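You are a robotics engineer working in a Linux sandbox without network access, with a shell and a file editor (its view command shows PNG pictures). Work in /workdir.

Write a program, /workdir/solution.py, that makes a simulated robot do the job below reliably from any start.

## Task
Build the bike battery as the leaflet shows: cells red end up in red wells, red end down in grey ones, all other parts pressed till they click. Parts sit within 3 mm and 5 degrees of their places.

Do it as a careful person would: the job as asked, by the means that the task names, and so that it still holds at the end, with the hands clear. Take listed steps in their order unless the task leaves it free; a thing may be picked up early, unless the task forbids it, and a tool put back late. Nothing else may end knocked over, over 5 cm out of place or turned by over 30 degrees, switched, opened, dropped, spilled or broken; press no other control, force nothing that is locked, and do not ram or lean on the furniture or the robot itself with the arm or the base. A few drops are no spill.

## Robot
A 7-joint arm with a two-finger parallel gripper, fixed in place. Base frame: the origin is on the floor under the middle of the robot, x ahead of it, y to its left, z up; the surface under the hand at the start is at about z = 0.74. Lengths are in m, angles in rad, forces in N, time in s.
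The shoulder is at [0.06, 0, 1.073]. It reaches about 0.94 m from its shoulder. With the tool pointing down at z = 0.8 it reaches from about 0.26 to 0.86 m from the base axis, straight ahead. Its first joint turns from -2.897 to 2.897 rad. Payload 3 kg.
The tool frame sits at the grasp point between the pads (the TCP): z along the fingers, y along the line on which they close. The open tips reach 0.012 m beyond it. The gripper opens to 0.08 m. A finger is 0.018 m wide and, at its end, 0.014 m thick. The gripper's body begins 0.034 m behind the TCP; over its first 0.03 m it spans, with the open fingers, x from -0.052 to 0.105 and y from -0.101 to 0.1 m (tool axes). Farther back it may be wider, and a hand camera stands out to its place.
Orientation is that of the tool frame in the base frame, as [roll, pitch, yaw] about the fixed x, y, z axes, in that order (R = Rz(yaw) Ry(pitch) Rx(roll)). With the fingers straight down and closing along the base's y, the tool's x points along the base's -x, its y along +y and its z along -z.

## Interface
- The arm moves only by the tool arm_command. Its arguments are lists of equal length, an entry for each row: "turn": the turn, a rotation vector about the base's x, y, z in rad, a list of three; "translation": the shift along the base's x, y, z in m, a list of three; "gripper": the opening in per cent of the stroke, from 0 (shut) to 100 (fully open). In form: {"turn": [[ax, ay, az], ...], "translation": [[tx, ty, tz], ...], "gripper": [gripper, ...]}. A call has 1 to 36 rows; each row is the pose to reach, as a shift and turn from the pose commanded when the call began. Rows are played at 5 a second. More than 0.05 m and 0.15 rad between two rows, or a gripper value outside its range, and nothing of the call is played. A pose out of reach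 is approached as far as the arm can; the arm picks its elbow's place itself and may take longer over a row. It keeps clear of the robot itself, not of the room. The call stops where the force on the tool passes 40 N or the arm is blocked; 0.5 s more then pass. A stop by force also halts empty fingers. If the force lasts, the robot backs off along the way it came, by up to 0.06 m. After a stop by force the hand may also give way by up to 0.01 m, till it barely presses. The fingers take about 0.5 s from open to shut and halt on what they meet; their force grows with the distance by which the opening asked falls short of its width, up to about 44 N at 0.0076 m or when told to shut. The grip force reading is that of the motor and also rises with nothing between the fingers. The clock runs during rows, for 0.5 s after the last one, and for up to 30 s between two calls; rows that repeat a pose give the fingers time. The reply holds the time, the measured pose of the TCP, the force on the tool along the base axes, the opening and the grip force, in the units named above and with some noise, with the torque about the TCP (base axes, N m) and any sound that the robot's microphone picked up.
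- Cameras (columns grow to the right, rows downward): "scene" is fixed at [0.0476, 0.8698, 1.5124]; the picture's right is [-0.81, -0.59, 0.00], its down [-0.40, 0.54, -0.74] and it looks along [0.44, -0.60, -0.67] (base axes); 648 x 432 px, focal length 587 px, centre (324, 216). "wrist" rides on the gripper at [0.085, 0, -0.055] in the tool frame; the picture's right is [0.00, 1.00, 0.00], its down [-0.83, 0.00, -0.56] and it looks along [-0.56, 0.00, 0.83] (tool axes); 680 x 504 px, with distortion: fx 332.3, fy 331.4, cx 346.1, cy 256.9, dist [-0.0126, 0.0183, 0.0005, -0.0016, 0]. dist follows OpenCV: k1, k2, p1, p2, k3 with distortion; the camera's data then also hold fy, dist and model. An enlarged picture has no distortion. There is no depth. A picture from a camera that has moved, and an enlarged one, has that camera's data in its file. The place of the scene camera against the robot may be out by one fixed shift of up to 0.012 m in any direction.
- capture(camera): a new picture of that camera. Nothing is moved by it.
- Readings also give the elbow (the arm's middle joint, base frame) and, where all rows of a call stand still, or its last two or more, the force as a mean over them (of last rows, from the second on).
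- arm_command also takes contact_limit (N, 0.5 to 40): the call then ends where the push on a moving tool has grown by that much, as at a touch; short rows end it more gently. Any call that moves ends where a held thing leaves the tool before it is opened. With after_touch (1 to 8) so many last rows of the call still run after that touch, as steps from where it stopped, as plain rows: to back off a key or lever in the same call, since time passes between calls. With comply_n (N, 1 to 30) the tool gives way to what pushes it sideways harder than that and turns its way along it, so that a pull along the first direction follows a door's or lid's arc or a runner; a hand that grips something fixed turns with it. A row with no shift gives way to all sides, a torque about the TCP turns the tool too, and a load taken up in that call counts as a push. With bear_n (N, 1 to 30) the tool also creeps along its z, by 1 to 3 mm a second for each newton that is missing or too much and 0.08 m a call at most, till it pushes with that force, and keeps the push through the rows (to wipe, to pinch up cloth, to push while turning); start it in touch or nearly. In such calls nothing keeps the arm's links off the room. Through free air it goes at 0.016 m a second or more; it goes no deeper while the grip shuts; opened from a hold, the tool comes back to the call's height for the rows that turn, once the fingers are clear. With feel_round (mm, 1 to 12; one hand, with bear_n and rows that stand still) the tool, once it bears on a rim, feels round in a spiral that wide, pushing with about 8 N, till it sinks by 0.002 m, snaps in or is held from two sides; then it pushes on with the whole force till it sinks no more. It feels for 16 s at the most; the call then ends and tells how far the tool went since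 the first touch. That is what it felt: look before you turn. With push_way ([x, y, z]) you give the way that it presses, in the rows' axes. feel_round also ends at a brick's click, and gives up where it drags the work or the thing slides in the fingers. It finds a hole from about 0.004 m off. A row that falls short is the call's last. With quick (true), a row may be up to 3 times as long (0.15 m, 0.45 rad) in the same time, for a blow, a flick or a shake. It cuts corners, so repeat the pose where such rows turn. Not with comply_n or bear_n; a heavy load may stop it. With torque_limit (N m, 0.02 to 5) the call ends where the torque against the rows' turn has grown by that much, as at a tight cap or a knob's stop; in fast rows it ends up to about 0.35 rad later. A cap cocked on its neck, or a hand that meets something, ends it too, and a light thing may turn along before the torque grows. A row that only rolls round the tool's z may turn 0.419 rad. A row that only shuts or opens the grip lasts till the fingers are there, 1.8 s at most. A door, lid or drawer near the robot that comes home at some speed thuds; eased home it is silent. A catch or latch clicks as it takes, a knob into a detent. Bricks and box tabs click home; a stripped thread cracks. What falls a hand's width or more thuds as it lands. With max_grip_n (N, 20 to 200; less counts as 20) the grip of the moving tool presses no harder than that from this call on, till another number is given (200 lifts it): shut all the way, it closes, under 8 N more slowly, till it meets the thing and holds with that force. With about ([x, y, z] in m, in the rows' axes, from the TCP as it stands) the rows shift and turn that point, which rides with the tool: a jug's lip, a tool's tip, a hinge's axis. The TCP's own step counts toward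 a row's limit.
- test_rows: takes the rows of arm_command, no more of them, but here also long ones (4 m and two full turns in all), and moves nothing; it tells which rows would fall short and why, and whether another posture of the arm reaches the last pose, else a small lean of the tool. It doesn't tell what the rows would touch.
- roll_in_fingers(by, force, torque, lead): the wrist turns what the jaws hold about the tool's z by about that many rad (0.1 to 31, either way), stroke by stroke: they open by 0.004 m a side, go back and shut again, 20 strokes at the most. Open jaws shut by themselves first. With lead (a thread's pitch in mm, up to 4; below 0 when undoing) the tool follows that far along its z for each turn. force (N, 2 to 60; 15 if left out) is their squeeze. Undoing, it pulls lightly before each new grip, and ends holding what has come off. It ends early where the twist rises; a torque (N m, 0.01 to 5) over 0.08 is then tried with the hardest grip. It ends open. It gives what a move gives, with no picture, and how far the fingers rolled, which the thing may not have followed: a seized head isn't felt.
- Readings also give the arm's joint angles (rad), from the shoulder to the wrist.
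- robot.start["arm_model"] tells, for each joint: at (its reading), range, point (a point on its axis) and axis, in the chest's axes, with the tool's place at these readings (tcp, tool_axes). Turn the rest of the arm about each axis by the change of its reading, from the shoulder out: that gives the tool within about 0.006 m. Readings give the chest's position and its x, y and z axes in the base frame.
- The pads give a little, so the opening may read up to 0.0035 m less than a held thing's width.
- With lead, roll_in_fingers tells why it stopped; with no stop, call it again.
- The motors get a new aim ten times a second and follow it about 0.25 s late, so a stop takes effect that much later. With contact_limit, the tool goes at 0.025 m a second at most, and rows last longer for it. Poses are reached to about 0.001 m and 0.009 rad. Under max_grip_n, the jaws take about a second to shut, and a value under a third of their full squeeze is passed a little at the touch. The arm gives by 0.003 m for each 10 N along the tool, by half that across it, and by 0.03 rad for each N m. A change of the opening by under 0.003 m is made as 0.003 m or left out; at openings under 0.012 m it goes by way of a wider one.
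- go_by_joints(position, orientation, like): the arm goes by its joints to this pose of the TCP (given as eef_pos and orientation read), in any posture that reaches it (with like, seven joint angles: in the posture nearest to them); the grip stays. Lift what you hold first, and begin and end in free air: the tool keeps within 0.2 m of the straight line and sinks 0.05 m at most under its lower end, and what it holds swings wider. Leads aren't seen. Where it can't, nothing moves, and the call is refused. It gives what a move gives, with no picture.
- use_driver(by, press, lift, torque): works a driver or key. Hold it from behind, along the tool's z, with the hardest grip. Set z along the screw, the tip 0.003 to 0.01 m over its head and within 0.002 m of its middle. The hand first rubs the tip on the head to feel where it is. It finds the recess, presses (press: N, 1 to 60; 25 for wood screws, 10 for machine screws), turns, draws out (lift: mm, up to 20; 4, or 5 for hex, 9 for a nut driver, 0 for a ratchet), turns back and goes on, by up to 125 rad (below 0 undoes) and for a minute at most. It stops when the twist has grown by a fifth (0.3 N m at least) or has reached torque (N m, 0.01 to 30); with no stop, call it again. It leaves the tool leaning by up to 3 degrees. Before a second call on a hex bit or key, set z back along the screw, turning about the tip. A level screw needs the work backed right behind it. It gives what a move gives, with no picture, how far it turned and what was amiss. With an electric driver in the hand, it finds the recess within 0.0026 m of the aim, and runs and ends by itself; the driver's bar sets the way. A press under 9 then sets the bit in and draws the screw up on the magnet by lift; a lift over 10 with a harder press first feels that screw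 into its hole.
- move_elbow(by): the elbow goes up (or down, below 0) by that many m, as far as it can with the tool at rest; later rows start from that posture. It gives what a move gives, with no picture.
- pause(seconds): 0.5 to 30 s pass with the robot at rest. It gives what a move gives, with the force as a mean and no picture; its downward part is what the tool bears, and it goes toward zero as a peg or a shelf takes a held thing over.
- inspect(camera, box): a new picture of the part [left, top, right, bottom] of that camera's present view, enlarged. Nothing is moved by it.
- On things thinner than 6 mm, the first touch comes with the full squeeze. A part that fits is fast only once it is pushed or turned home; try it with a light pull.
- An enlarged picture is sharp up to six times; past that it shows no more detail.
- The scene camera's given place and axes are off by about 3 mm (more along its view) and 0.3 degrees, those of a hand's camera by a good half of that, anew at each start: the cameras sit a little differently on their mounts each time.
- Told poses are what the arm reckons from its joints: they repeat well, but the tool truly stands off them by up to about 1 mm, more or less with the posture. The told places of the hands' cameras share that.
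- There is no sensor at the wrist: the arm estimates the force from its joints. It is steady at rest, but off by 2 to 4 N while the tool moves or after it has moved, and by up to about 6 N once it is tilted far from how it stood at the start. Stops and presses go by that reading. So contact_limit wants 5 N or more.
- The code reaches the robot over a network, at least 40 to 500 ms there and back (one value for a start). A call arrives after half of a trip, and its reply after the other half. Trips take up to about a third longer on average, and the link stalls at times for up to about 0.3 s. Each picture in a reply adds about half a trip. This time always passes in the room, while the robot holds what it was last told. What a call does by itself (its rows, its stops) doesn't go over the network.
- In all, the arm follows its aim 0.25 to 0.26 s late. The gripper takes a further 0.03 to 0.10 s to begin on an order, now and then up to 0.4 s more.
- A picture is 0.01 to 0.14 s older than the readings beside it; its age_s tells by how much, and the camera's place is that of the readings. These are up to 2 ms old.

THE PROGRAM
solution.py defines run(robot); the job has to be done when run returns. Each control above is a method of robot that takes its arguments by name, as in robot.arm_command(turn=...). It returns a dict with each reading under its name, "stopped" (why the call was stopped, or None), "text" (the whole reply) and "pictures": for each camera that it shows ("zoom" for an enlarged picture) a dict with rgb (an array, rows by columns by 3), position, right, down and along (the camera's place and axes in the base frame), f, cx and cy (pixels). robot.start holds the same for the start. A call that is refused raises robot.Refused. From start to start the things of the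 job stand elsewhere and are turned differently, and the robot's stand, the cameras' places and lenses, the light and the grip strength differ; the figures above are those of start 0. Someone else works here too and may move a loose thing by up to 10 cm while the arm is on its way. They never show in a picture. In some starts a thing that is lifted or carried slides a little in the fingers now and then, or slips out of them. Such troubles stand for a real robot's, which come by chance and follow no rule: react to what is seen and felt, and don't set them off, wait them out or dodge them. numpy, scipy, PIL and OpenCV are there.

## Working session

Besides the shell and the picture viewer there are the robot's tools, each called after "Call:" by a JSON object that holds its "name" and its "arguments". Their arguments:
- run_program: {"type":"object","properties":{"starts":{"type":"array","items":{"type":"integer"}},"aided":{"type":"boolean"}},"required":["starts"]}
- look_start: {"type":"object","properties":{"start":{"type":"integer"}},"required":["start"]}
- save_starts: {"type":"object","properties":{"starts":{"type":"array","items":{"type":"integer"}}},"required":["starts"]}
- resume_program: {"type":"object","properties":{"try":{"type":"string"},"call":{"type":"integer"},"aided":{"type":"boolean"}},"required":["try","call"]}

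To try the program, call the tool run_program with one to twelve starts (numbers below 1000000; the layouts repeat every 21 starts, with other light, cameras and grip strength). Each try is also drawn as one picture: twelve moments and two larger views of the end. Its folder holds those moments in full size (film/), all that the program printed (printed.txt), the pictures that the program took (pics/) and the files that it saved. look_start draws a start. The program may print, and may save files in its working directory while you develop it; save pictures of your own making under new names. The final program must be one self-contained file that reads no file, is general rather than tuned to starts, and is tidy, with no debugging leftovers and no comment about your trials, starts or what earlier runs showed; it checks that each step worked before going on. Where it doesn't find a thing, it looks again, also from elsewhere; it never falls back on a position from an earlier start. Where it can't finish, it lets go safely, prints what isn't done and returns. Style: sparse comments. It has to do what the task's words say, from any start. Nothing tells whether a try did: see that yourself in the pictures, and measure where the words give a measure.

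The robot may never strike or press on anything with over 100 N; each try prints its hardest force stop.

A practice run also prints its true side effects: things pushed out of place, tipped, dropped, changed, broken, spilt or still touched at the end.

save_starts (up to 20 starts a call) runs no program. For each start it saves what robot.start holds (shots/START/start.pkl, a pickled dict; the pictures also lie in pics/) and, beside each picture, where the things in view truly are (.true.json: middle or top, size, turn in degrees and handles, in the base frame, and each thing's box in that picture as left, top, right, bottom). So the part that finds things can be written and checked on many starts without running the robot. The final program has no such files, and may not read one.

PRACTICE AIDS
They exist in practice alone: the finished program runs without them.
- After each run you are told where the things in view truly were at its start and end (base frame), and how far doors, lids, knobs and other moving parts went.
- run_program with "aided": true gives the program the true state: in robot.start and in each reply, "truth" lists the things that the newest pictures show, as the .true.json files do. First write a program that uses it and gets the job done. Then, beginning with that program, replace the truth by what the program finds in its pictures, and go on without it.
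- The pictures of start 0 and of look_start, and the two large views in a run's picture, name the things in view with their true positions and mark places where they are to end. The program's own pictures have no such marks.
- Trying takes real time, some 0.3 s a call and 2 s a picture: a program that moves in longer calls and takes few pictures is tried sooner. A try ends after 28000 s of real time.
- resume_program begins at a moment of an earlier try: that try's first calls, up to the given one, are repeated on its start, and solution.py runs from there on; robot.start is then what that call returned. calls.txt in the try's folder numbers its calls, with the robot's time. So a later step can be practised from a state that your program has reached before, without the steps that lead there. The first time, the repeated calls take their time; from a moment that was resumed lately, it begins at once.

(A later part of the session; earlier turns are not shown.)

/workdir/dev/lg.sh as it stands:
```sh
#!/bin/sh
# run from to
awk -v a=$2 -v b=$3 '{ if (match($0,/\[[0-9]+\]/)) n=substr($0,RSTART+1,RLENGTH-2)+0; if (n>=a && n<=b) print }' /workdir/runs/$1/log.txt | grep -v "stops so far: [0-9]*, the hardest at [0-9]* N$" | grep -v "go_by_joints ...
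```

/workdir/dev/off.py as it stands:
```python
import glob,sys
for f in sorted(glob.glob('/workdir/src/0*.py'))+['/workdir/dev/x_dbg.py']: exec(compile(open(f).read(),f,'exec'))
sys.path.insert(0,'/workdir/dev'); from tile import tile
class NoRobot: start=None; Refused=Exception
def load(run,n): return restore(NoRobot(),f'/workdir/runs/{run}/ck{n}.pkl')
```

```bash
cd /workdir && dev/lg.sh 033_start44 640 900 220 | head -120
```

```text
  [640] shifted [ 0.99 -0.84  4.59  0.12 -0.09  0.18]
  [641] press [-0.1 -0.3 -2.4] [ 0.86  0.52 -2.96] 0
  [642] press [-0.2 -0.3 -2.5] [0.08 0.6  3.39] 0
  [643] seated [ 0.89 -1.24  2.09  0.28 -0.25  0.69] [ 2.  -0.5 -0.2]
    [650] {'contact_limit': 7} at [   0.03 -115.09   63.13] F [0.1 0.5 0.1] w 0.0 | stopped in row 10: touch
  [651] press [0. 0. 0.] [-0.68  0.94  4.04] 0
    [652] {} at [   0.17 -115.23   62.03] F [-0.5  2.3  6.5] w 0.0 | heard: snap
  [652] press [ 0.  -0.2 -1.1] [-0.49  2.31  6.57] 1
[654] t=1249 PLAN the socket cap 1.3 w20 t23o8>t23o8 home=True from [122.72 108.52   0.  ]
  [659] wide socket cap moved [-0.08 -0.78  0.01  0.    0.    0.  ] share 1.00 like 0.97
  [661] close socket cap moved [-0.32  0.02  0.16  0.    0.    0.  ] share 0.99 like 1.00
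  [661] hole 0.96 1.01 False
  [663] down [ 0.04 -0.25 -0.09  0.09 -0.    0.1 ]
  [664] grip 15.699999999999998 15.8
  [666] search 0.78 0.91 [-2.51  0.07  2.1  -0.01  1.2  -0.  ]
  [666] hand moved [-0.16 -0.13  0.31  0.01 -0.08  0.  ] share 0.78 like 0.27
  [668] hand moved [ 0.13  0.01  0.23 -0.    0.01 -0.  ] share 0.87 like 0.91
  [669] case [-0.66 -0.36 -0.12  0.    0.    0.03] share 0.89
    [673] {'contact_limit': 7} at [-0.42 92.3  33.13] F [ 0.7  0.5 -1.5] w 18.9 | stopped in row 7: touch
  [673] touch [ 0.13  0.3   2.12 -0.05  0.05 -0.25] [ 0.7  0.5 -1.5]
  [674] press [ 0.4 -0.1 -0.1] [-0.11  0.28  2.51] 0
  [675] press [ 0.5 -0.2 -0.2] [-0.34  0.32  7.05] 0
  [676] press [ 0.5  0.  -0.3] [-0.36 -0.98 13.52] 0
  [677] press [ 0.5  0.  -0.3] [-2.8   0.66 19.06] 0
    [678] {} at [-0.34 92.37 31.63] F [-0.8  0.1 21.4] w 18.9 | heard: snap
  [678] press [ 0.1  0.  -1.5] [-0.83  0.01 21.39] 1
  [679] seated [-0.07  0.5   0.62 -0.07 -0.3  -0.26] [ 1.4  2.1 -2. ]
  [686] review [0.82 0.87 0.79 0.84 0.82  nan 1.   0.96 0.94  nan  nan 1.   1.    nan 0.64 0.54 0.98 0.9 ]
[686] t=1306 PLAN the cover 5.8 w70 t15o5>t75o5 home=False from [193.17 275.51  36.3 ]
  [692] wide cover moved [-0.06 -0.8   0.09  0.   -0.   -0.11] share 0.97 like 0.85
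  [694] close cover moved [-0.21  0.33 -0.09 -0.    0.    0.02] share 1.00 like 0.87
  [696] down [-0.15 -0.04  0.13  0.11 -0.06  0.22]
  [697] grip 70.1 45.2
  [699] hand moved [-0.24 -0.   -0.07  0.04 -0.01  0.01] share 0.96 like 0.75
Setback: no clear way to a pose.
  [703] hand moved [-0.06 -0.04  0.12  0.03 -0.01 -0.01] share 1.00 like 0.36
Setback: no clear way to a pose.
  [705] hand moved [-0.06 -0.05  0.12  0.03 -0.01 -0.02] share 0.99 like 0.37
Setback: no clear way to a pose.
  [707] hand moved [-0.06 -0.07  0.12  0.03 -0.01 -0.03] share 0.99 like 0.37
Setback: no clear way to a pose.
Traceback (most recent call last):
  File "solution.py", line 2169, in fill
    self.advance(place)
    ~~~~~~~~~~~~^^^^^^^
  File "solution.py", line 2105, in advance
    elif any(self.shift_thing(thing, place) for thing in strays or things):
         ~~~^^^^^^^^^^^^^^^^^^^^^^^^^^^^^^^^^^^^^^^^^^^^^^^^^^^^^^^^^^^^^^
  File "solution.py", line 2105, in <genexpr>
    elif any(self.shift_thing(thing, place) for thing in strays or things):
             ~~~~~~~~~~~~~~~~^^^^^^^^^^^^^^
  File "solution.py", line 2132, in shift_thing
    hands.hover(there, place.lift if there.home else 0.03)
    ~~~~~~~~~~~^^^^^^^^^^^^^^^^^^^^^^^^^^^^^^^^^^^^^^^^^^^
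  File "solution.py", line 1912, in hover
    room.travel(above, room.kin.solve(above, hold.q))
    ~~~~~~~~~~~^^^^^^^^^^^^^^^^^^^^^^^^^^^^^^^^^^^^^^
  File "solution.py", line 949, in travel
    raise Trouble("no clear way to a pose")
<run_path>.Trouble: no clear way to a pose

During handling of the above exception, another exception occurred:

Traceback (most recent call last):
  File "solution.py", line 2290, in run
    job.build()
    ~~~~~~~~~^^
  File "solution.py", line 2194, in build
    self.fill(place)
    ~~~~~~~~~^^^^^^^
  File "solution.py", line 2176, in fill
    self.retry(self.recover)
    ~~~~~~~~~~^^^^^^^^^^^^^^
  File "solution.py", line 2147, in retry
    return action()
  File "solution.py", line 2155, in recover
    self.hands.let_go()
    ~~~~~~~~~~~~~~~~~^^
  File "solution.py", line 2041, in let_go
    self.hover(hold, 0.03)
    ~~~~~~~~~~^^^^^^^^^^^^
  File "solution.py", line 1912, in hover
    room.travel(above, room.kin.solve(above, hold.q))
    ~~~~~~~~~~~^^^^^^^^^^^^^^^^^^^^^^^^^^^^^^^^^^^^^^
  File "solution.py", line 949, in travel
    raise Trouble("no clear way to a pose")
<run_path>.Trouble: no clear way to a pose
  [709] hand moved [-0.06 -0.08  0.12  0.03 -0.01 -0.04] share 1.00 like 0.37
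Setback: no clear way to a pose.
  [711] hand moved [-0.06 -0.09  0.12  0.04 -0.02 -0.04] share 1.00 like 0.37
Setback: no clear way to a pose.
  [713] hand moved [-0.06 -0.1   0.12  0.04 -0.01 -0.05] share 0.99 like 0.37
Setback: no clear way to a pose.
The hand could not be freed in the usual way: no clear way to a pose.
    [714] {'contact_limit': 7} at [167.13 283.14 104.23] F [ 0.2 -1.1  0.1] w 70.1 | stopped in row 27: touch
Not done: the cover.
```

```bash
cd /workdir && cat src/08_plan* && cat dev/p10.py dev/end.py dev/x_dbg.py dev/x1.py
```

```text
# ---------------------------------------------------------------- planning grips

class Grip:
    """The tool's pose in a thing's axes. `fits` tells whether the thing can be put in its place with it."""

    def __init__(self, T, width, cost=0.0, fits=True, least=None):
        self.T, self.width, self.cost, self.fits = T, width, cost, fits
        self.least = (least or width) - 3.7 * MM


def grips_at(point, back, close, lean, width, cost, fits=True, aside=0.0):
    """Both ways round of a grip whose hand leans from `back` about the closing line; the point is in mm."""
    side = np.cross(close, back) * np.sign(lean)
    z = -(back * np.cos(lean * DEG) + side * abs(np.sin(lean * DEG)))
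    return [Grip(frame(s * close, z, (point + aside * side) * MM), width * MM, cost, fits) for s in (1, -1)]


def tip_reach(lean):
    """How far, in mm, the fingertips reach beyond the TCP in a direction that far from their own."""
    s, c = abs(np.sin(lean * DEG)), abs(np.cos(lean * DEG))
    return max(7.5 * s + 12 * c, 9.5 * (s + c))


def rough_grips(point, closings, distances=(1, 6, 9.5, 12), cost=2):
    """Grips from all round, good for laying a thing down elsewhere."""
    return [g for close, width in closings for angle in np.arange(0, 360, 22.5) * DEG for away in distances
            for back in [apply(turn(close * angle), np.roll(close, 1))]
            for g in grips_at(point + away * back, back, close, 0, width, cost + away / 20, False)]


def clears(kind, grip):
    """Whether the open hand comes to a grip without meeting the thing itself."""
    way = [grip.T @ shift(0, 0, -k) for k in np.arange(0, 0.04, 0.004)]
    fingers = finger_boxes(grip.width + 0.006, grip.width + 0.016).at(way)
    return min(PALM.at(grip.T).gaps(kind.boxes).min(), fingers.gaps(COVER_WALLS if kind is COVER else kind.boxes).min()) > 0


def make_grips():
    leans = np.arange(-90, 91, 15)
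    slight = leans[np.abs(leans) <= 45]
    cell = [g for end in (Z, -Z) for lean in (0, 10, 20, 30, 38, 45, 60, 75, 90)
            for depth, aside in ((7, 0), (14, 0), (12, 6.5), (22, 6.5), (32, 6.5)) if lean >= 45 or not aside
            for g in grips_at(end * (32.5 - depth), end, Y, lean, 18, lean / 60 + aside / 20 + abs(depth - 12) / 50, True, aside)]
    cell += [g for lean in (-30, -15, 0, 15, 30) for g in grips_at(X * 6.5, X, Z, lean, 65, 2, False)]
    bridge = [g for lean in leans[np.abs(leans) <= 60] for close, width, cost in ((Y, 12, 0), (X, 18, 0.6))
              for g in grips_at(Z * (11.4 + tip_reach(lean)), Z, close, lean, width, cost + abs(lean) / 30, True,
                                5 * abs(np.sin(lean * DEG)))]
    bridge += rough_grips(Z * 5, ((X, 24.4), (Y, 62.4))) + rough_grips(Z * 11.5, ((Z, 23.1),))
    bridge += [g for lean in (68, 78, 90) for s in (1, -1) for close, width in ((Y, 12), (X, 18)) for aside in (6, 9, 11.5)
               for g in grips_at(Z * (11.4 + tip_reach(lean)), Z, close, s * lean, width, 2 + aside / 20, False, aside)]
    board = [g for lean in slight for height in (48, 54) for g in grips_at(Z * height, Z, Y, lean, 50, abs(lean) / 30 + height / 30)]
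    board += [g for lean in (45, 60, 75) for s in (1, -1) for g in grips_at(Z * 45, Z, Y, s * lean, 50, 4, True, 10.4)]
    board += [g for lean in slight for g in grips_at(Z * 48, Z, X, lean, 10, 3 + abs(lean) / 30)]
    board += rough_grips(Z * 28, ((Y, 50), (Z, 56))) + rough_grips(Z * 46, ((X, 10),), (1, 12)) + rough_grips(Z * 7, ((X, 10),), (1, 12))
    fuse = [g for lean in leans for g in grips_at(Z * 15, Z, Y, lean, 29.2, abs(lean) / 90)]
    fuse += [g for lean in (45, 50, 55, 60, 67, 75, 90) for s in (1, -1) for height in (16, 20.5)
             for g in grips_at(Z * height, Z, Y, s * lean, 29.2, lean / 90 + height / 10 - 1, True, 10.8)]
    fuse += rough_grips(Z * 10.5, ((X, 9), (Y, 29.2))) + rough_grips(Z * 4.25, ((Z, 33.5),), cost=5)
    cap = [g for lean in np.r_[0:30:7.5, 30:61:15] for extra in (4, 6.5)
           for g in grips_at(Z * (extra + tip_reach(lean)), Z, Y, lean, 19.9, lean / 40 + extra / 10, True, 4 * np.sin(lean * DEG))]
    cap += rough_grips(Z * 8.8, ((Y, 19.9), (Z, 17.6)))
    cover = [g for lean in (-15, 0, 15) for g in grips_at(Z * (91.3 + tip_reach(lean)), Z, X, lean, 11.5, abs(lean) / 15)]
    cover += [g for lean in leans for aside in (0, 4, 7)
              for g in grips_at(Z * (91.3 + tip_reach(lean)), Z, Y, lean, 70, 1 + aside / 10, False, aside)]
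    cover += [g for end in (-1, 1) for lean in (-55, -45, -30, 30, 45, 55) for aside in (-8, 0, 8)
              for g in grips_at(np.array([0, end * 82, 4]), -Z, Y, lean, 3, 2, False, aside)]
    found = {CELL: cell, BRIDGE: bridge, BOARD: board, FUSE: fuse, CAP: cap, COVER: cover}
    return {kind: [g for g in grips if clears(kind, g)] for kind, grips in found.items()}


GRIPS = make_grips()
DRAGS = [g for along in (-45, 0, 45) for angle in np.arange(0, 360, 30) * DEG for lean in (0, 20, 40)
         for close in [np.array([0, np.cos(angle), np.sin(angle)])] for up in (X, -X)
         for g in grips_at(up * (37 + tip_reach(lean)) + Y * along + Z * 45, up, close, lean, 34, lean / 40 + abs(along) / 30, False)]
PRESSES = {kind: [g for lean, aside in ((0, 0), (15, -4), (-15, -4), (30, -0.5), (-30, -0.5))
                  for g in grips_at(Z * (kind.points[:, 2].max() / MM + tip_reach(lean)), Z, Y, lean, 0, abs(lean) / 15, True, aside)]
           for kind in GRIPS}
ASKEW = {BRIDGE: (12, 24), FUSE: (12,)}
SIDES = ((0.008, 0.0), (0.005, 0.1), (0.003, 0.4), (0.0017, 1.0))
BACK = 0.045
HOP = 3


def twins(kind, T):
    """The poses in which a thing looks the same as in T."""
    if kind.round:
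        if abs(T[2, 2]) < 0.97:
            T = frame(np.cross(Z, T[:3, 2]), T[:3, 2], T[:3, 3])
        return np.array([T @ turn(Z * a * DEG) for a in range(0, 360, 15)])
    return np.array([T, T @ turn(Z * np.pi)])


def costs(holds):
    return np.array([h.cost for h in holds])


def tightness(gaps, ample):
    return np.where(gaps > 0, ramp(gaps, ample, 0) ** 2, np.inf)


class Hold:
    """A grip on a thing at a pose, with the arm's posture and the opening that there is room for."""

    def __init__(self, cost, grip=None, T=None, q=None, opening=None):
        self.cost, self.grip, self.T, self.q, self.opening = cost, grip, T, q, opening
        self.home = False
        self.fall = np.eye(4)

    @property
    def tool(self):
        return self.T @ self.grip.T


class Planner:
    def __init__(self, room):
        self.room, self.kin = room, room.kin
        self.failed = []
        self.reserved = []

    def holds(self, poses, grips, but=(), lift=0.05, sides=SIDES):
        """For each grip the best hold on a thing that is at one of the poses."""
        room, best = self.room, [Hold(np.inf)] * len(grips)
        obstacles = room.obstacles(but)
        obstacles = obstacles.some(obstacles.distance(poses[:, :3, 3]).min(0) < 0.45)
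        tools = (poses[:, None] @ np.array([g.T for g in grips])).reshape(-1, 4, 4)
        width = np.tile([g.width for g in grips], len(poses))
        cost = np.where(tools[:, 2, 2] < 0.05, 0.6 * (1 + tools[:, 2, 2]), np.inf)
        opening = np.zeros(len(tools))
        cost[np.isfinite(cost)] += tightness(room.gaps(PALM, tools[np.isfinite(cost)], obstacles), 0.012)
        for w in np.unique(width):
            left = np.flatnonzero(np.isfinite(cost) & (width == w))
            left = left[room.gaps(finger_boxes(w), tools[left], Boxes.spanning()) > 0]
            extra = np.full(len(tools), np.inf)
            for side, price in sides:
                wide = min(w + 2 * side, STROKE)
                left = left[extra[left] > price]
                gaps = [room.gaps(finger_boxes(w, wide), tools[left] @ shift(0, 0, -k), obstacles, False) for k in (0, 0.02)]
                offer = price + tightness(np.min(gaps, 0), 0.003)
                better = offer < extra[left]
                extra[left[better]], opening[left[better]] = offer[better], wide
            cost[width == w] += extra[width == w]
        left = np.flatnonzero(np.isfinite(cost))
        q = np.full((len(tools), 7), np.nan)
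        q[left] = self.kin.solve_all(tools[left])
        left = left[np.isfinite(q[left, 0])]
        cost[left] += self.kin.strain(q[left]) + tightness(room.arm_gaps(q[left], obstacles, None), 0.02)
        left = left[np.isfinite(cost[left])]
        for moved in (tools[left] @ shift(0, 0, -BACK), shift(0, 0, lift / 2) @ tools[left], shift(0, 0, lift) @ tools[left]):
            cost[left] += np.where(room.gaps(PALM, moved, obstacles) > 0, 0, np.inf)
        for k in sorted(left, key=lambda k: cost[k]):
            number = k % len(grips)
            if cost[k] < best[number].cost:
                total = cost[k] + self.access(tools[k], q[k], lift)
                if total < best[number].cost:
                    best[number] = Hold(total, grips[number], poses[k // len(grips)], q[k], opening[k])
        return best

    def access(self, tool, q, lift):
        """The cost of coming to a pose from behind and from above; it grows where that has failed more than once."""
        ways = [[shift(0, 0, up) @ T for up in (0, 0.04, 0.08)] for T in (tool @ shift(0, 0, -BACK), shift(0, 0, lift) @ tool)]
        failures = sum(far < 0.015 and turned < 20 * DEG for far, turned in (apart(tool, T) for T in self.failed))
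        return max((np.inf, 3, 1, 0)[self.kin.follows(q, way)] for way in ways) + 2 * max(failures - 1, 0)

    def picks(self, thing, but=()):
        """Holds on a thing where it is. A small thing may be taken askew: the fingers turn it as they close."""
        kind, grips = thing.kind, GRIPS[thing.kind]
        best = self.holds(twins(kind, thing.T), grips, [thing, *but])
        for angle in ASKEW.get(kind, ()) if thing.level else ():
            turned = [shift(thing.middle()) @ turn(Z * a * DEG) @ shift(-thing.middle()) @ thing.T for a in (angle, -angle)]
            others = self.holds(np.vstack([twins(kind, T) for T in turned]), grips, [thing, *but], sides=SIDES[:1])
            for hold in (h for h in others if h.grip):
                hold.cost += 1 + angle / 12 if hold.grip.width < 0.04 else np.inf
            best = [min(pair, key=lambda h: h.cost) for pair in zip(best, others)]
        return best

    def homes(self, thing, place, grips, but=()):
        holds = self.holds(twins(thing.kind, place.T), grips, [thing, *but], place.lift)
        for hold in holds:
            hold.home = True
        return [h if g.fits else Hold(np.inf) for h, g in zip(holds, grips)]

    def spots(self, thing, rest):
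        """Poses on free parts of the table: two in easy reach and one nearby. The flat fuse may also lie on the empty tray."""
        room, kind = self.room, thing.kind
        poses = np.array([shift(p) for p in room.surface]) @ rest
        taken = Boxes.join([room.obstacles([thing])] + self.reserved)
        free = kind.boxes.at(poses).gaps(taken, 0.11).reshape(len(poses), -1).min(1)
        inside = room.inland(room.surface[:, None] + apply(rest, kind.points[::7]) * (1, 1, 0)).min(1)
        reach = np.linalg.norm((room.surface - self.kin.shoulder)[:, :2], axis=1)
        merit = free + 1.6 * np.minimum(inside, 0.05) + 0.4 * np.minimum(inside, 0.18) - 0.6 * np.maximum(np.abs(reach - 0.55) - 0.09, 0)
        merit[(free < 0.012) | (inside < 0.015)] = -np.inf
        found = []
        for pull, room_round in ((0.25, 0.06), (0.03, 0.15), (0.03, 0)):
            if np.isfinite(merit.max()):
                best = (merit - pull * np.linalg.norm(room.surface - thing.middle(), axis=1)).argmax()
                found.append(poses[best])
                merit[np.linalg.norm(room.surface - room.surface[best], axis=1) < room_round] = -np.inf
        if kind is FUSE:
            found += [shift(apply(t.T, np.array([0, y, 0.024]))) @ rest for t in room.things if t.kind is TRAY for y in (-0.07, 0.07)]
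        return found

    def rests(self, thing):
        """Poses in which the thing can be laid down."""
        kind = thing.kind
        return [T for rest in kind.stable for yaw in range(0, 360 if abs(rest[2, 2]) < 0.99 else 30 if kind.round else 180, 30)
                for T in self.spots(thing, turn(Z * yaw * DEG) @ rest)]

    def risk(self, thing, T):
        """The cost of carrying a thing to a pose: the way's length, the nearness of the table's edge and, if it is parked, of the case."""
        room, points = self.room, apply(T, thing.kind.points)
        way = np.linalg.norm(apply(T, thing.kind.middle) - thing.middle())
        crowding = ramp(room.things[0].boxes().distance(points).min(), 0.1, 0.02) if self.reserved else 0
        return 2 * way + 2 * ramp(room.inland(points).min(), 0.18, 0.02) + 2 * crowding

    def tipped(self, thing, T, grips):
        """Holds that let go of a thing while it stands on an edge, from where it drops into the pose T."""
        kind, points = thing.kind, apply(T, thing.kind.points)
        low = points[points[:, 2] < points[:, 2].min() + MM]
        axes = [unit(axis * (1, 1, 0)) for axis in T[:3, :3].T if abs(axis[2]) < 0.5]
        if kind.round:
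            axes = [heading(a * DEG) for a in range(0, 180, 30)] if abs(T[2, 2]) > 0.99 else axes[:1]
        found = [[Hold(np.inf)] * len(grips)]
        for axis in axes + [-a for a in axes]:
            edge = low[(low @ np.cross(axis, Z)).argmax()]
            arm = edge - apply(T, kind.middle)
            angle = min(np.arctan2(arm @ np.cross(axis, Z), -arm[2]) - 12 * DEG, 32 * DEG)
            if angle > 15 * DEG:
                tip = shift(edge) @ turn(axis * angle) @ shift(-edge)
                tip = shift(0, 0, edge[2] - apply(tip, points)[:, 2].min()) @ tip
                found.append(self.holds(twins(kind, tip @ T), grips, [thing]))
                for hold in found[-1]:
                    hold.cost, hold.fall = hold.cost + 2, inv(tip)
        return [min(holds, key=lambda h: h.cost) for holds in zip(*found)]

    def move(self, thing, place, held=None, park=False):
        """The next move towards a place: its cost, a hold on the thing where it is and one where it goes."""
        grips = GRIPS[thing.kind] + ([held] if held else [])
        price = np.array([g.cost for g in grips])
        here = [Hold(0 if g is held else np.inf) for g in grips] if held else self.picks(thing)
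        best = np.inf, None, None
        if not np.isfinite(costs(here).min()):
            return best
        there = self.homes(thing, place, grips)
        home = costs(there) + price
        if not park:
            k = (costs(here) + home).argmin()
            best = costs(here)[k] + home[k], here[k], there[k]
        rests = self.rests(thing) if best[0] > 2 * HOP and (park or np.isfinite(home.min())) else []
        if not rests:
            return best
        holds = [self.holds(twins(thing.kind, T), grips, [thing]) for T in rests]
        up = np.array([costs(h) for h in holds])
        for tip in (False, True):
            useful = np.flatnonzero(np.isfinite(np.vstack([costs(here), up])).any(0))
            for row, T in zip(holds, rests if tip else ()):
                for k, hold in zip(useful, self.tipped(thing, T, [grips[k] for k in useful])):
                    row[k] = min(row[k], hold, key=lambda h: h.cost)
            down = np.array([costs(h) + self.risk(thing, T) for h, T in zip(holds, rests)])
            left = np.minimum((up + home).min(1), 20 if park else np.inf)
            for _ in range(3):
                left = np.minimum(left, (up + price + (down + left[:, None]).min(0)).min(1) + HOP)
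            total = costs(here) + price + down + left[:, None] + HOP
            r, k = np.unravel_index(total.argmin(), total.shape)
            if total[r, k] < best[0]:
                best = total[r, k], here[k], holds[r][k]
            if np.isfinite(best[0]) or thing.kind in (CELL, COVER):
                break
        return best

    def aside(self, thing, grip):
        """A hold that sets a held thing down anywhere: on one of its faces if that can be done, else as it is held; or None."""
        holds = [self.holds(twins(thing.kind, T), [grip], [thing])[0] for T in self.rests(thing)]
        if not np.isfinite(costs(holds).min(initial=np.inf)):
            R = pose((self.room.arm.T @ inv(grip.T))[:3, :3])
            fingers = finger_boxes(grip.width).at(R @ grip.T).lowest().min() - apply(R, thing.kind.points)[:, 2].min()
            holds = [self.holds(T[None], [grip], [thing])[0] for yaw in range(0, 360, 45)
                     for T in self.spots(thing, thing.kind.resting(turn(Z * yaw * DEG) @ R, max(0, 0.002 - fingers)))]
        return min((h for h in holds if h.grip), key=lambda h: h.cost + self.risk(thing, h.T), default=None)

    def lying_in(self, place):
        """The loose things that lie in a place or in the way down to it."""
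        shaft = place.kind.boxes.at([shift(0, 0, k * place.lift) @ place.T for k in (0, 0.5, 1)])
        return [t for t in self.room.things if t.kind in GRIPS and not t.placed and t.boxes().gaps(shaft).min() < 0.5 * MM]

    def blockers(self, thing, place):
        """The fewest loose things that must go before a thing can be put in its place. Reserves the room that this takes."""
        def easiest(gone):
            ends = self.picks(thing, gone), self.homes(thing, place, GRIPS[thing.kind], gone)
            return [min(holds, key=lambda h: h.cost) for holds in ends]

        def possible(gone):
            return np.isfinite(costs(easiest(gone)).sum())

        def distance(other):
            return other.boxes().distance(np.array([thing.middle(), place.T[:3, 3]])).min()

        gone = sorted((t for t in self.room.things if t.kind in GRIPS and not t.placed and t is not thing and distance(t) < 0.3),
                      key=distance, reverse=True)
        if not possible(gone):
            return []
        for other in list(gone):
            if possible([t for t in gone if t is not other]):
                gone.remove(other)
        for hold in easiest(gone) if gone else ():
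            forearm, wrist, tool = self.kin.frames(hold.q)[:, 0]
            hand = Boxes.join([PALM, finger_boxes(hold.grip.width, hold.opening)])
            way = [tool, tool @ shift(0, 0, -BACK), shift(0, 0, place.lift) @ tool]
            self.reserved += [FOREARM.at(forearm), WRIST.at(wrist), hand.at(way)]
        return gone

    def snatch(self, thing):
        """A hold from any free side on a thing in a tight spot, or None. The fingers may turn the thing as they close."""
        points, grips = apply(thing.T, thing.kind.points), []
        narrowest = np.ptp(thing.kind.points, axis=0).min()
        for yaw, lean, tilt in itertools.product(range(0, 360, 15), (0, -20, 20, -40, 40), (0, -20, 20)):
            tool = shift(thing.middle()) @ frame(heading(yaw * DEG), -Z) @ turn(X * tilt * DEG) @ turn(Y * lean * DEG)
            across = apply(inv(tool), points)[:, 1]
            width = np.ceil(np.ptp(across) / 0.002) * 0.002
            square = np.abs(tool[:3, 1] @ thing.T[:3, 2]) if thing.kind.round else np.abs(tool[:3, 1] @ thing.T[:3, :3]).max()
            for aside, short in itertools.product((0, -5, 5), (0, 5, 9)) if width < 0.075 else ():
                cost = abs(lean) / 40 + abs(tilt) / 15 + abs(aside) / 5 + short / 10 + 12 * min(square, 1 - square)
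                T = tool @ shift(aside * MM, (across.min() + across.max()) / 2, -short * MM)
                grips.append(Grip(inv(thing.T) @ T, width, cost, False, narrowest))
        return min((h for h in self.holds(thing.T[None], grips, [thing]) if h.grip), key=lambda h: h.cost + h.grip.cost, default=None)

    def drag(self, thing):
        """Holds at both ends of a short slide over the table that brings the lying cover to where it can be taken."""
        room, middle = self.room, thing.middle()
        grips = [g for g in DRAGS if (thing.T @ g.T)[2, 2] < 0]
        here = self.holds(thing.T[None], grips, [thing], sides=SIDES[-1:])
        obstacles = room.obstacles([thing])
        least = min(thing.boxes().gaps(obstacles).min(), 0.006) - 0.001
        slides = [(far + 0.05 * abs(angle), shift(middle + far * heading(way)) @ turn(Z * angle) @ shift(-middle) @ thing.T)
                  for far in (0.02, 0.04, 0.07, 0.1, 0.14) for way in np.arange(0, 360, 30) * DEG
                  for angle in np.array([0, -20, 20, -40, 40]) * DEG]
        best = np.inf, None, None
        for length, T in sorted(slides, key=lambda s: s[0]):
            path = [between(thing.T, T, k) for k in np.linspace(0.2, 1, 5)]
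            if 30 * length > best[0] or thing.kind.boxes.at(path).gaps(obstacles).min() < least:
                continue
            ease = np.sort(costs(self.holds(T[None], GRIPS[thing.kind], [thing])) + [g.cost for g in GRIPS[thing.kind]])[1]
            if 30 * length + ease < best[0] and room.inland(apply(T, thing.kind.points)).min() > 0.01:
                there = self.holds(T[None], grips, [thing], sides=SIDES[-1:])
                total = costs(here) + costs(there) + [g.cost for g in grips] + 30 * length + ease
                if total.min() < best[0]:
                    best = total.min(), here[total.argmin()], there[total.argmin()]
        return best[1:]


exec(open('/workdir/dev/p6.py').read().split("if __name__=='__main__':\n  print")[0])
for a in sys.argv[1:]:
    run,n=a.split(':'); job=load(run.replace('.','_start'),int(n)); t0=time.time()
    try: sim(job)
    except Trouble as e: print('TROUBLE',e)
    print(a,f'{time.time()-t0:.0f}s')
exec(open('/workdir/dev/off.py').read())
import os,json
def lastck(run): return max(int(re.findall(r'ck(\d+)',f)[0]) for f in glob.glob(f'/workdir/runs/{run}/ck*.pkl'))
def views_of(run,job,lo,hi,kinds=('wrist',)):
    V=[]; calls=[int(l.split()[0]) for l in open(f'/workdir/runs/{run}/calls.txt') if re.search('capture|inspect',l)]
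    files=[f for f in sorted(glob.glob(f'/workdir/runs/{run}/pics/*.json'),key=lambda f:int(os.path.basename(f).split('_')[0])) if '/000_' not in f and 'true' not in f]
    for n,f in zip(calls[::-1],files[::-1]):
        if lo<=n<=hi and any(k in os.path.basename(f) for k in kinds):
            d=json.load(open(f)); d['rgb']=cv2.imread(f[:-4]+'png')[...,::-1]; v=View(d,job.arm.gains); v.width=0.08; v.n=n; V.insert(0,job.arm.corrected(v))
    return V
def crops(S,p,r,things=(),n=6,size=260):
    row=[]
    for v in S:
        u=v.project(p[None])[0]
        if v.inside(u,0) and not covered(v,p[None])[0]:
            im=(v.rgb[...,::-1]*255).astype(np.uint8); w=int(2*r*v.f[0]/v.depth(p)); k=size/w
            im=cv2.warpAffine(im,np.array([[k,0,size/2-k*u[0]],[0,k,size/2-k*u[1]]]),(size,size),flags=cv2.INTER_CUBIC)
            for t in things:
                pts,_,_=outline(v,t.kind.solids,t.T,(),3)
                for q in v.project(apply(t.T,pts)): cv2.circle(im,tuple(np.int32((q-u)*k+size/2)),1,(255,0,255),-1)
            row.append(im)
    return (row+[np.zeros((size,size,3),np.uint8)]*n)[:n]
if __name__=='__main__':
    ims=[]
    for a in sys.argv[1:]:
        run,kind,*n=a.split(':'); run=run.replace('.','_start'); n=int(n[0]) if n else lastck(run); job=load(run,n)
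        V=views_of(run,job,n-22,n)
        for t in job.room.things:
            if kind in t.kind.name and t.kind in GRIPS and not t.placed:
                print(run,n,t.kind.name,apply(inv(job.eyes.case),t.middle())/MM,t.T[2,:3],t.level); ims+=crops(V,t.middle(),0.08,[t])
    tile(ims,6,size=(260,260))
import pickle, time, os, re
np.set_printoptions(precision=2, suppress=True, linewidth=220)
KINDS={k.name:k for k in (CASE,CELL,BRIDGE,BOARD,FUSE,CAP,COVER,TRAY,STAND,LEAFLET)}
DBG={'job':None,'calls':0,'verbose':True}
def d6(A,B):
    return np.r_[(A[:3,3]-B[:3,3])/MM, turn_of(A@inv(B))/DEG]
def record(tag,thing,view):
    job=DBG['job']; r=job.room
    v={k:x for k,x in vars(view).items() if k not in('rgb','scores','hidden')}
    v['png']=cv2.imencode('.png',(view.rgb*255).round().astype(np.uint8))[1]
    with open('fits.pkl','ab') as f:
        pickle.dump(dict(tag=tag,n=DBG['calls'],view=v,index=r.things.index(thing),things=[(t.kind.name,{k:x for k,x in vars(t).items() if k!='kind'}) for t in r.things],
            in_hand=r.in_hand,gripped=job.eyes.gripped,case=job.eyes.case,table=r.table,edges=r.edges),f)
def note(tag,*a):
    job=DBG['job']; n=DBG['calls']
    if tag in('wide','close','hand','case','audit'): record(tag,a[0],a[4])
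    if tag in('wide','close'): print(f'  [{n}] {tag} {a[0].kind.name} moved {d6(a[1],a[0].T)} share {a[2]:.2f} like {a[3]:.2f}')
    elif tag=='audit': print(f'  [{n}] audit {d6(a[1],a[0].T)} share {a[2]:.2f} right {a[3]:.2f} wrong {a[5]:.2f}')
    elif tag=='hand':
        print(f'  [{n}] hand moved {d6(a[1],job.eyes.gripped)} share {a[2]:.2f} like {a[3]:.2f}')
    elif tag=='case': print(f'  [{n}] case {d6(a[1],job.eyes.case)} share {a[2]:.2f}')
    elif tag=='plan':
        f=lambda h:f't{np.degrees(np.arccos(-h.tool[2,2].clip(-1,1))):.0f}o{(h.opening-h.grip.width)/2/MM:.0f}'
        print(f'[{n}] t={job.arm.reply["time"]:.0f} PLAN {a[0]} {a[1]:.1f} w{a[2].grip.width/MM:.0f} {f(a[2])}>{f(a[3])} home={a[3].home} from {apply(inv(job.eyes.case),a[2].T[:3,3])/MM}')
    else: print(f'  [{n}]',tag,*a)
class Proxy:
    def __init__(s,r): s.r=r; s.start=r.start; s.Refused=r.Refused; s.last=None
    def __getattr__(s,name):
        f=getattr(s.r,name)
        def g(**k):
            DBG['calls']+=1
            r=f(**k)
            if 'eef_pos' in r:
                extra=[l for l in r['text'].split('\n') if not re.match(r'(time|eef_pos|orientation|wrist_force|torque|gripper_width|gripper_force|joint angles|elbow|chest|mean force|mean torque|joints allow)',l) and l.strip()]
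                opts={a:b for a,b in k.items() if a not in('turn','translation','gripper','position','orientation','like')}
                if extra or r['stopped'] or (opts and 'contact_limit' not in opts) or name!='arm_command':
                    job=DBG['job']; p=np.array(r['eef_pos'])
                    if job.eyes.case is not None: p=apply(inv(job.eyes.case),p)
                    print(f'    [{DBG["calls"]}] {name} {opts} at {p/MM} F {np.array(r["wrist_force"])} w {r["gripper_width"]/MM:.1f} | {" ".join(extra).replace("the force on the tool changed by as much as was asked; the commanded pose now lies on the","touch")[:260]}')
            return r
        return g
def checkpoint(job):
    a,r=job.arm,job.room
    st=dict(kin=vars(a.kin),arm={k:v for k,v in vars(a).items() if k not in('robot','kin','reply','lens')},lens={k:v for k,v in vars(a.lens).items() if k!='rgb'},
        room={k:v for k,v in vars(r).items() if k in('table','edges','surface','in_hand')},walls=[vars(w) for w in r.walls],
        things=[(t.kind.name,{k:v for k,v in vars(t).items() if k!='kind'}) for t in r.things],held=r.things.index(r.held) if r.held else None,
        eyes={k:v for k,v in vars(job.eyes).items() if k not in('room','arm')},hands={k:v for k,v in vars(job.hands).items() if isinstance(v,(int,float,np.ndarray))},
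        filled=[r.things.index(p.thing) if p.thing else None for p in job.places],failed=job.planner.failed,calls=DBG['calls'])
    pickle.dump(st,open(f'ck{DBG["calls"]}.pkl','wb'))
def restore(robot,path):
    st=pickle.load(open(path,'rb')); job=Job.__new__(Job); a=Arm.__new__(Arm); a.kin=Kinematics.__new__(Kinematics); vars(a.kin).update(st['kin']); vars(a).update(st['arm'])
    a.lens=View.__new__(View); vars(a.lens).update(st['lens']); a.robot=Proxy(robot); a.reply={'time':0}
    job.arm=a; r=job.room=Room(a); vars(r).update(st['room']); r.walls=[Boxes(**w) for w in st['walls']]
    for n,v in st['things']:
        t=Thing(KINDS[n],None); vars(t).update(v); r.things.append(t)
    r.held=None if st['held'] is None else r.things[st['held']]
    job.planner=Planner(r); job.eyes=Eyes(r); vars(job.eyes).update(st['eyes']); job.hands=Hands(r,job.eyes,job.planner); vars(job.hands).update(st['hands'])
    job.places=places(job.eyes.case); job.setbacks=(Trouble,robot.Refused); job.planner.failed=st.get('failed',[])
    for p,k in zip(job.places,st['filled']): p.thing=None if k is None else r.things[k]
    DBG['job']=job; DBG['calls']=st['calls']
    return job
def fresh(robot):
    job=DBG['job']=Job(Proxy(robot))
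    job.retry(job.eyes.begin); job.places=places(job.eyes.case)
    print('case',job.eyes.case[:3,3]/MM,d6(job.arm.correction,np.eye(4)),len(job.room.things))
    return job
def run(robot):
    import io,contextlib,traceback
    log=open('log.txt','w',buffering=1)
    with contextlib.redirect_stdout(log):
        try:
            job=begin(robot)
            job.build()
            checkpoint(job)
        except Exception:
            traceback.print_exc(file=log)
        DBG['job'].finish()
    L=open('log.txt').read().split('\n')
    print('\n'.join(l[:125] for l in L if re.search('Setback|review|Error|Trouble|stranger|DROP|Not done|is built',l) and 'raise' not in l and '(dropped)' not in l)[-1300:])
begin=fresh
```

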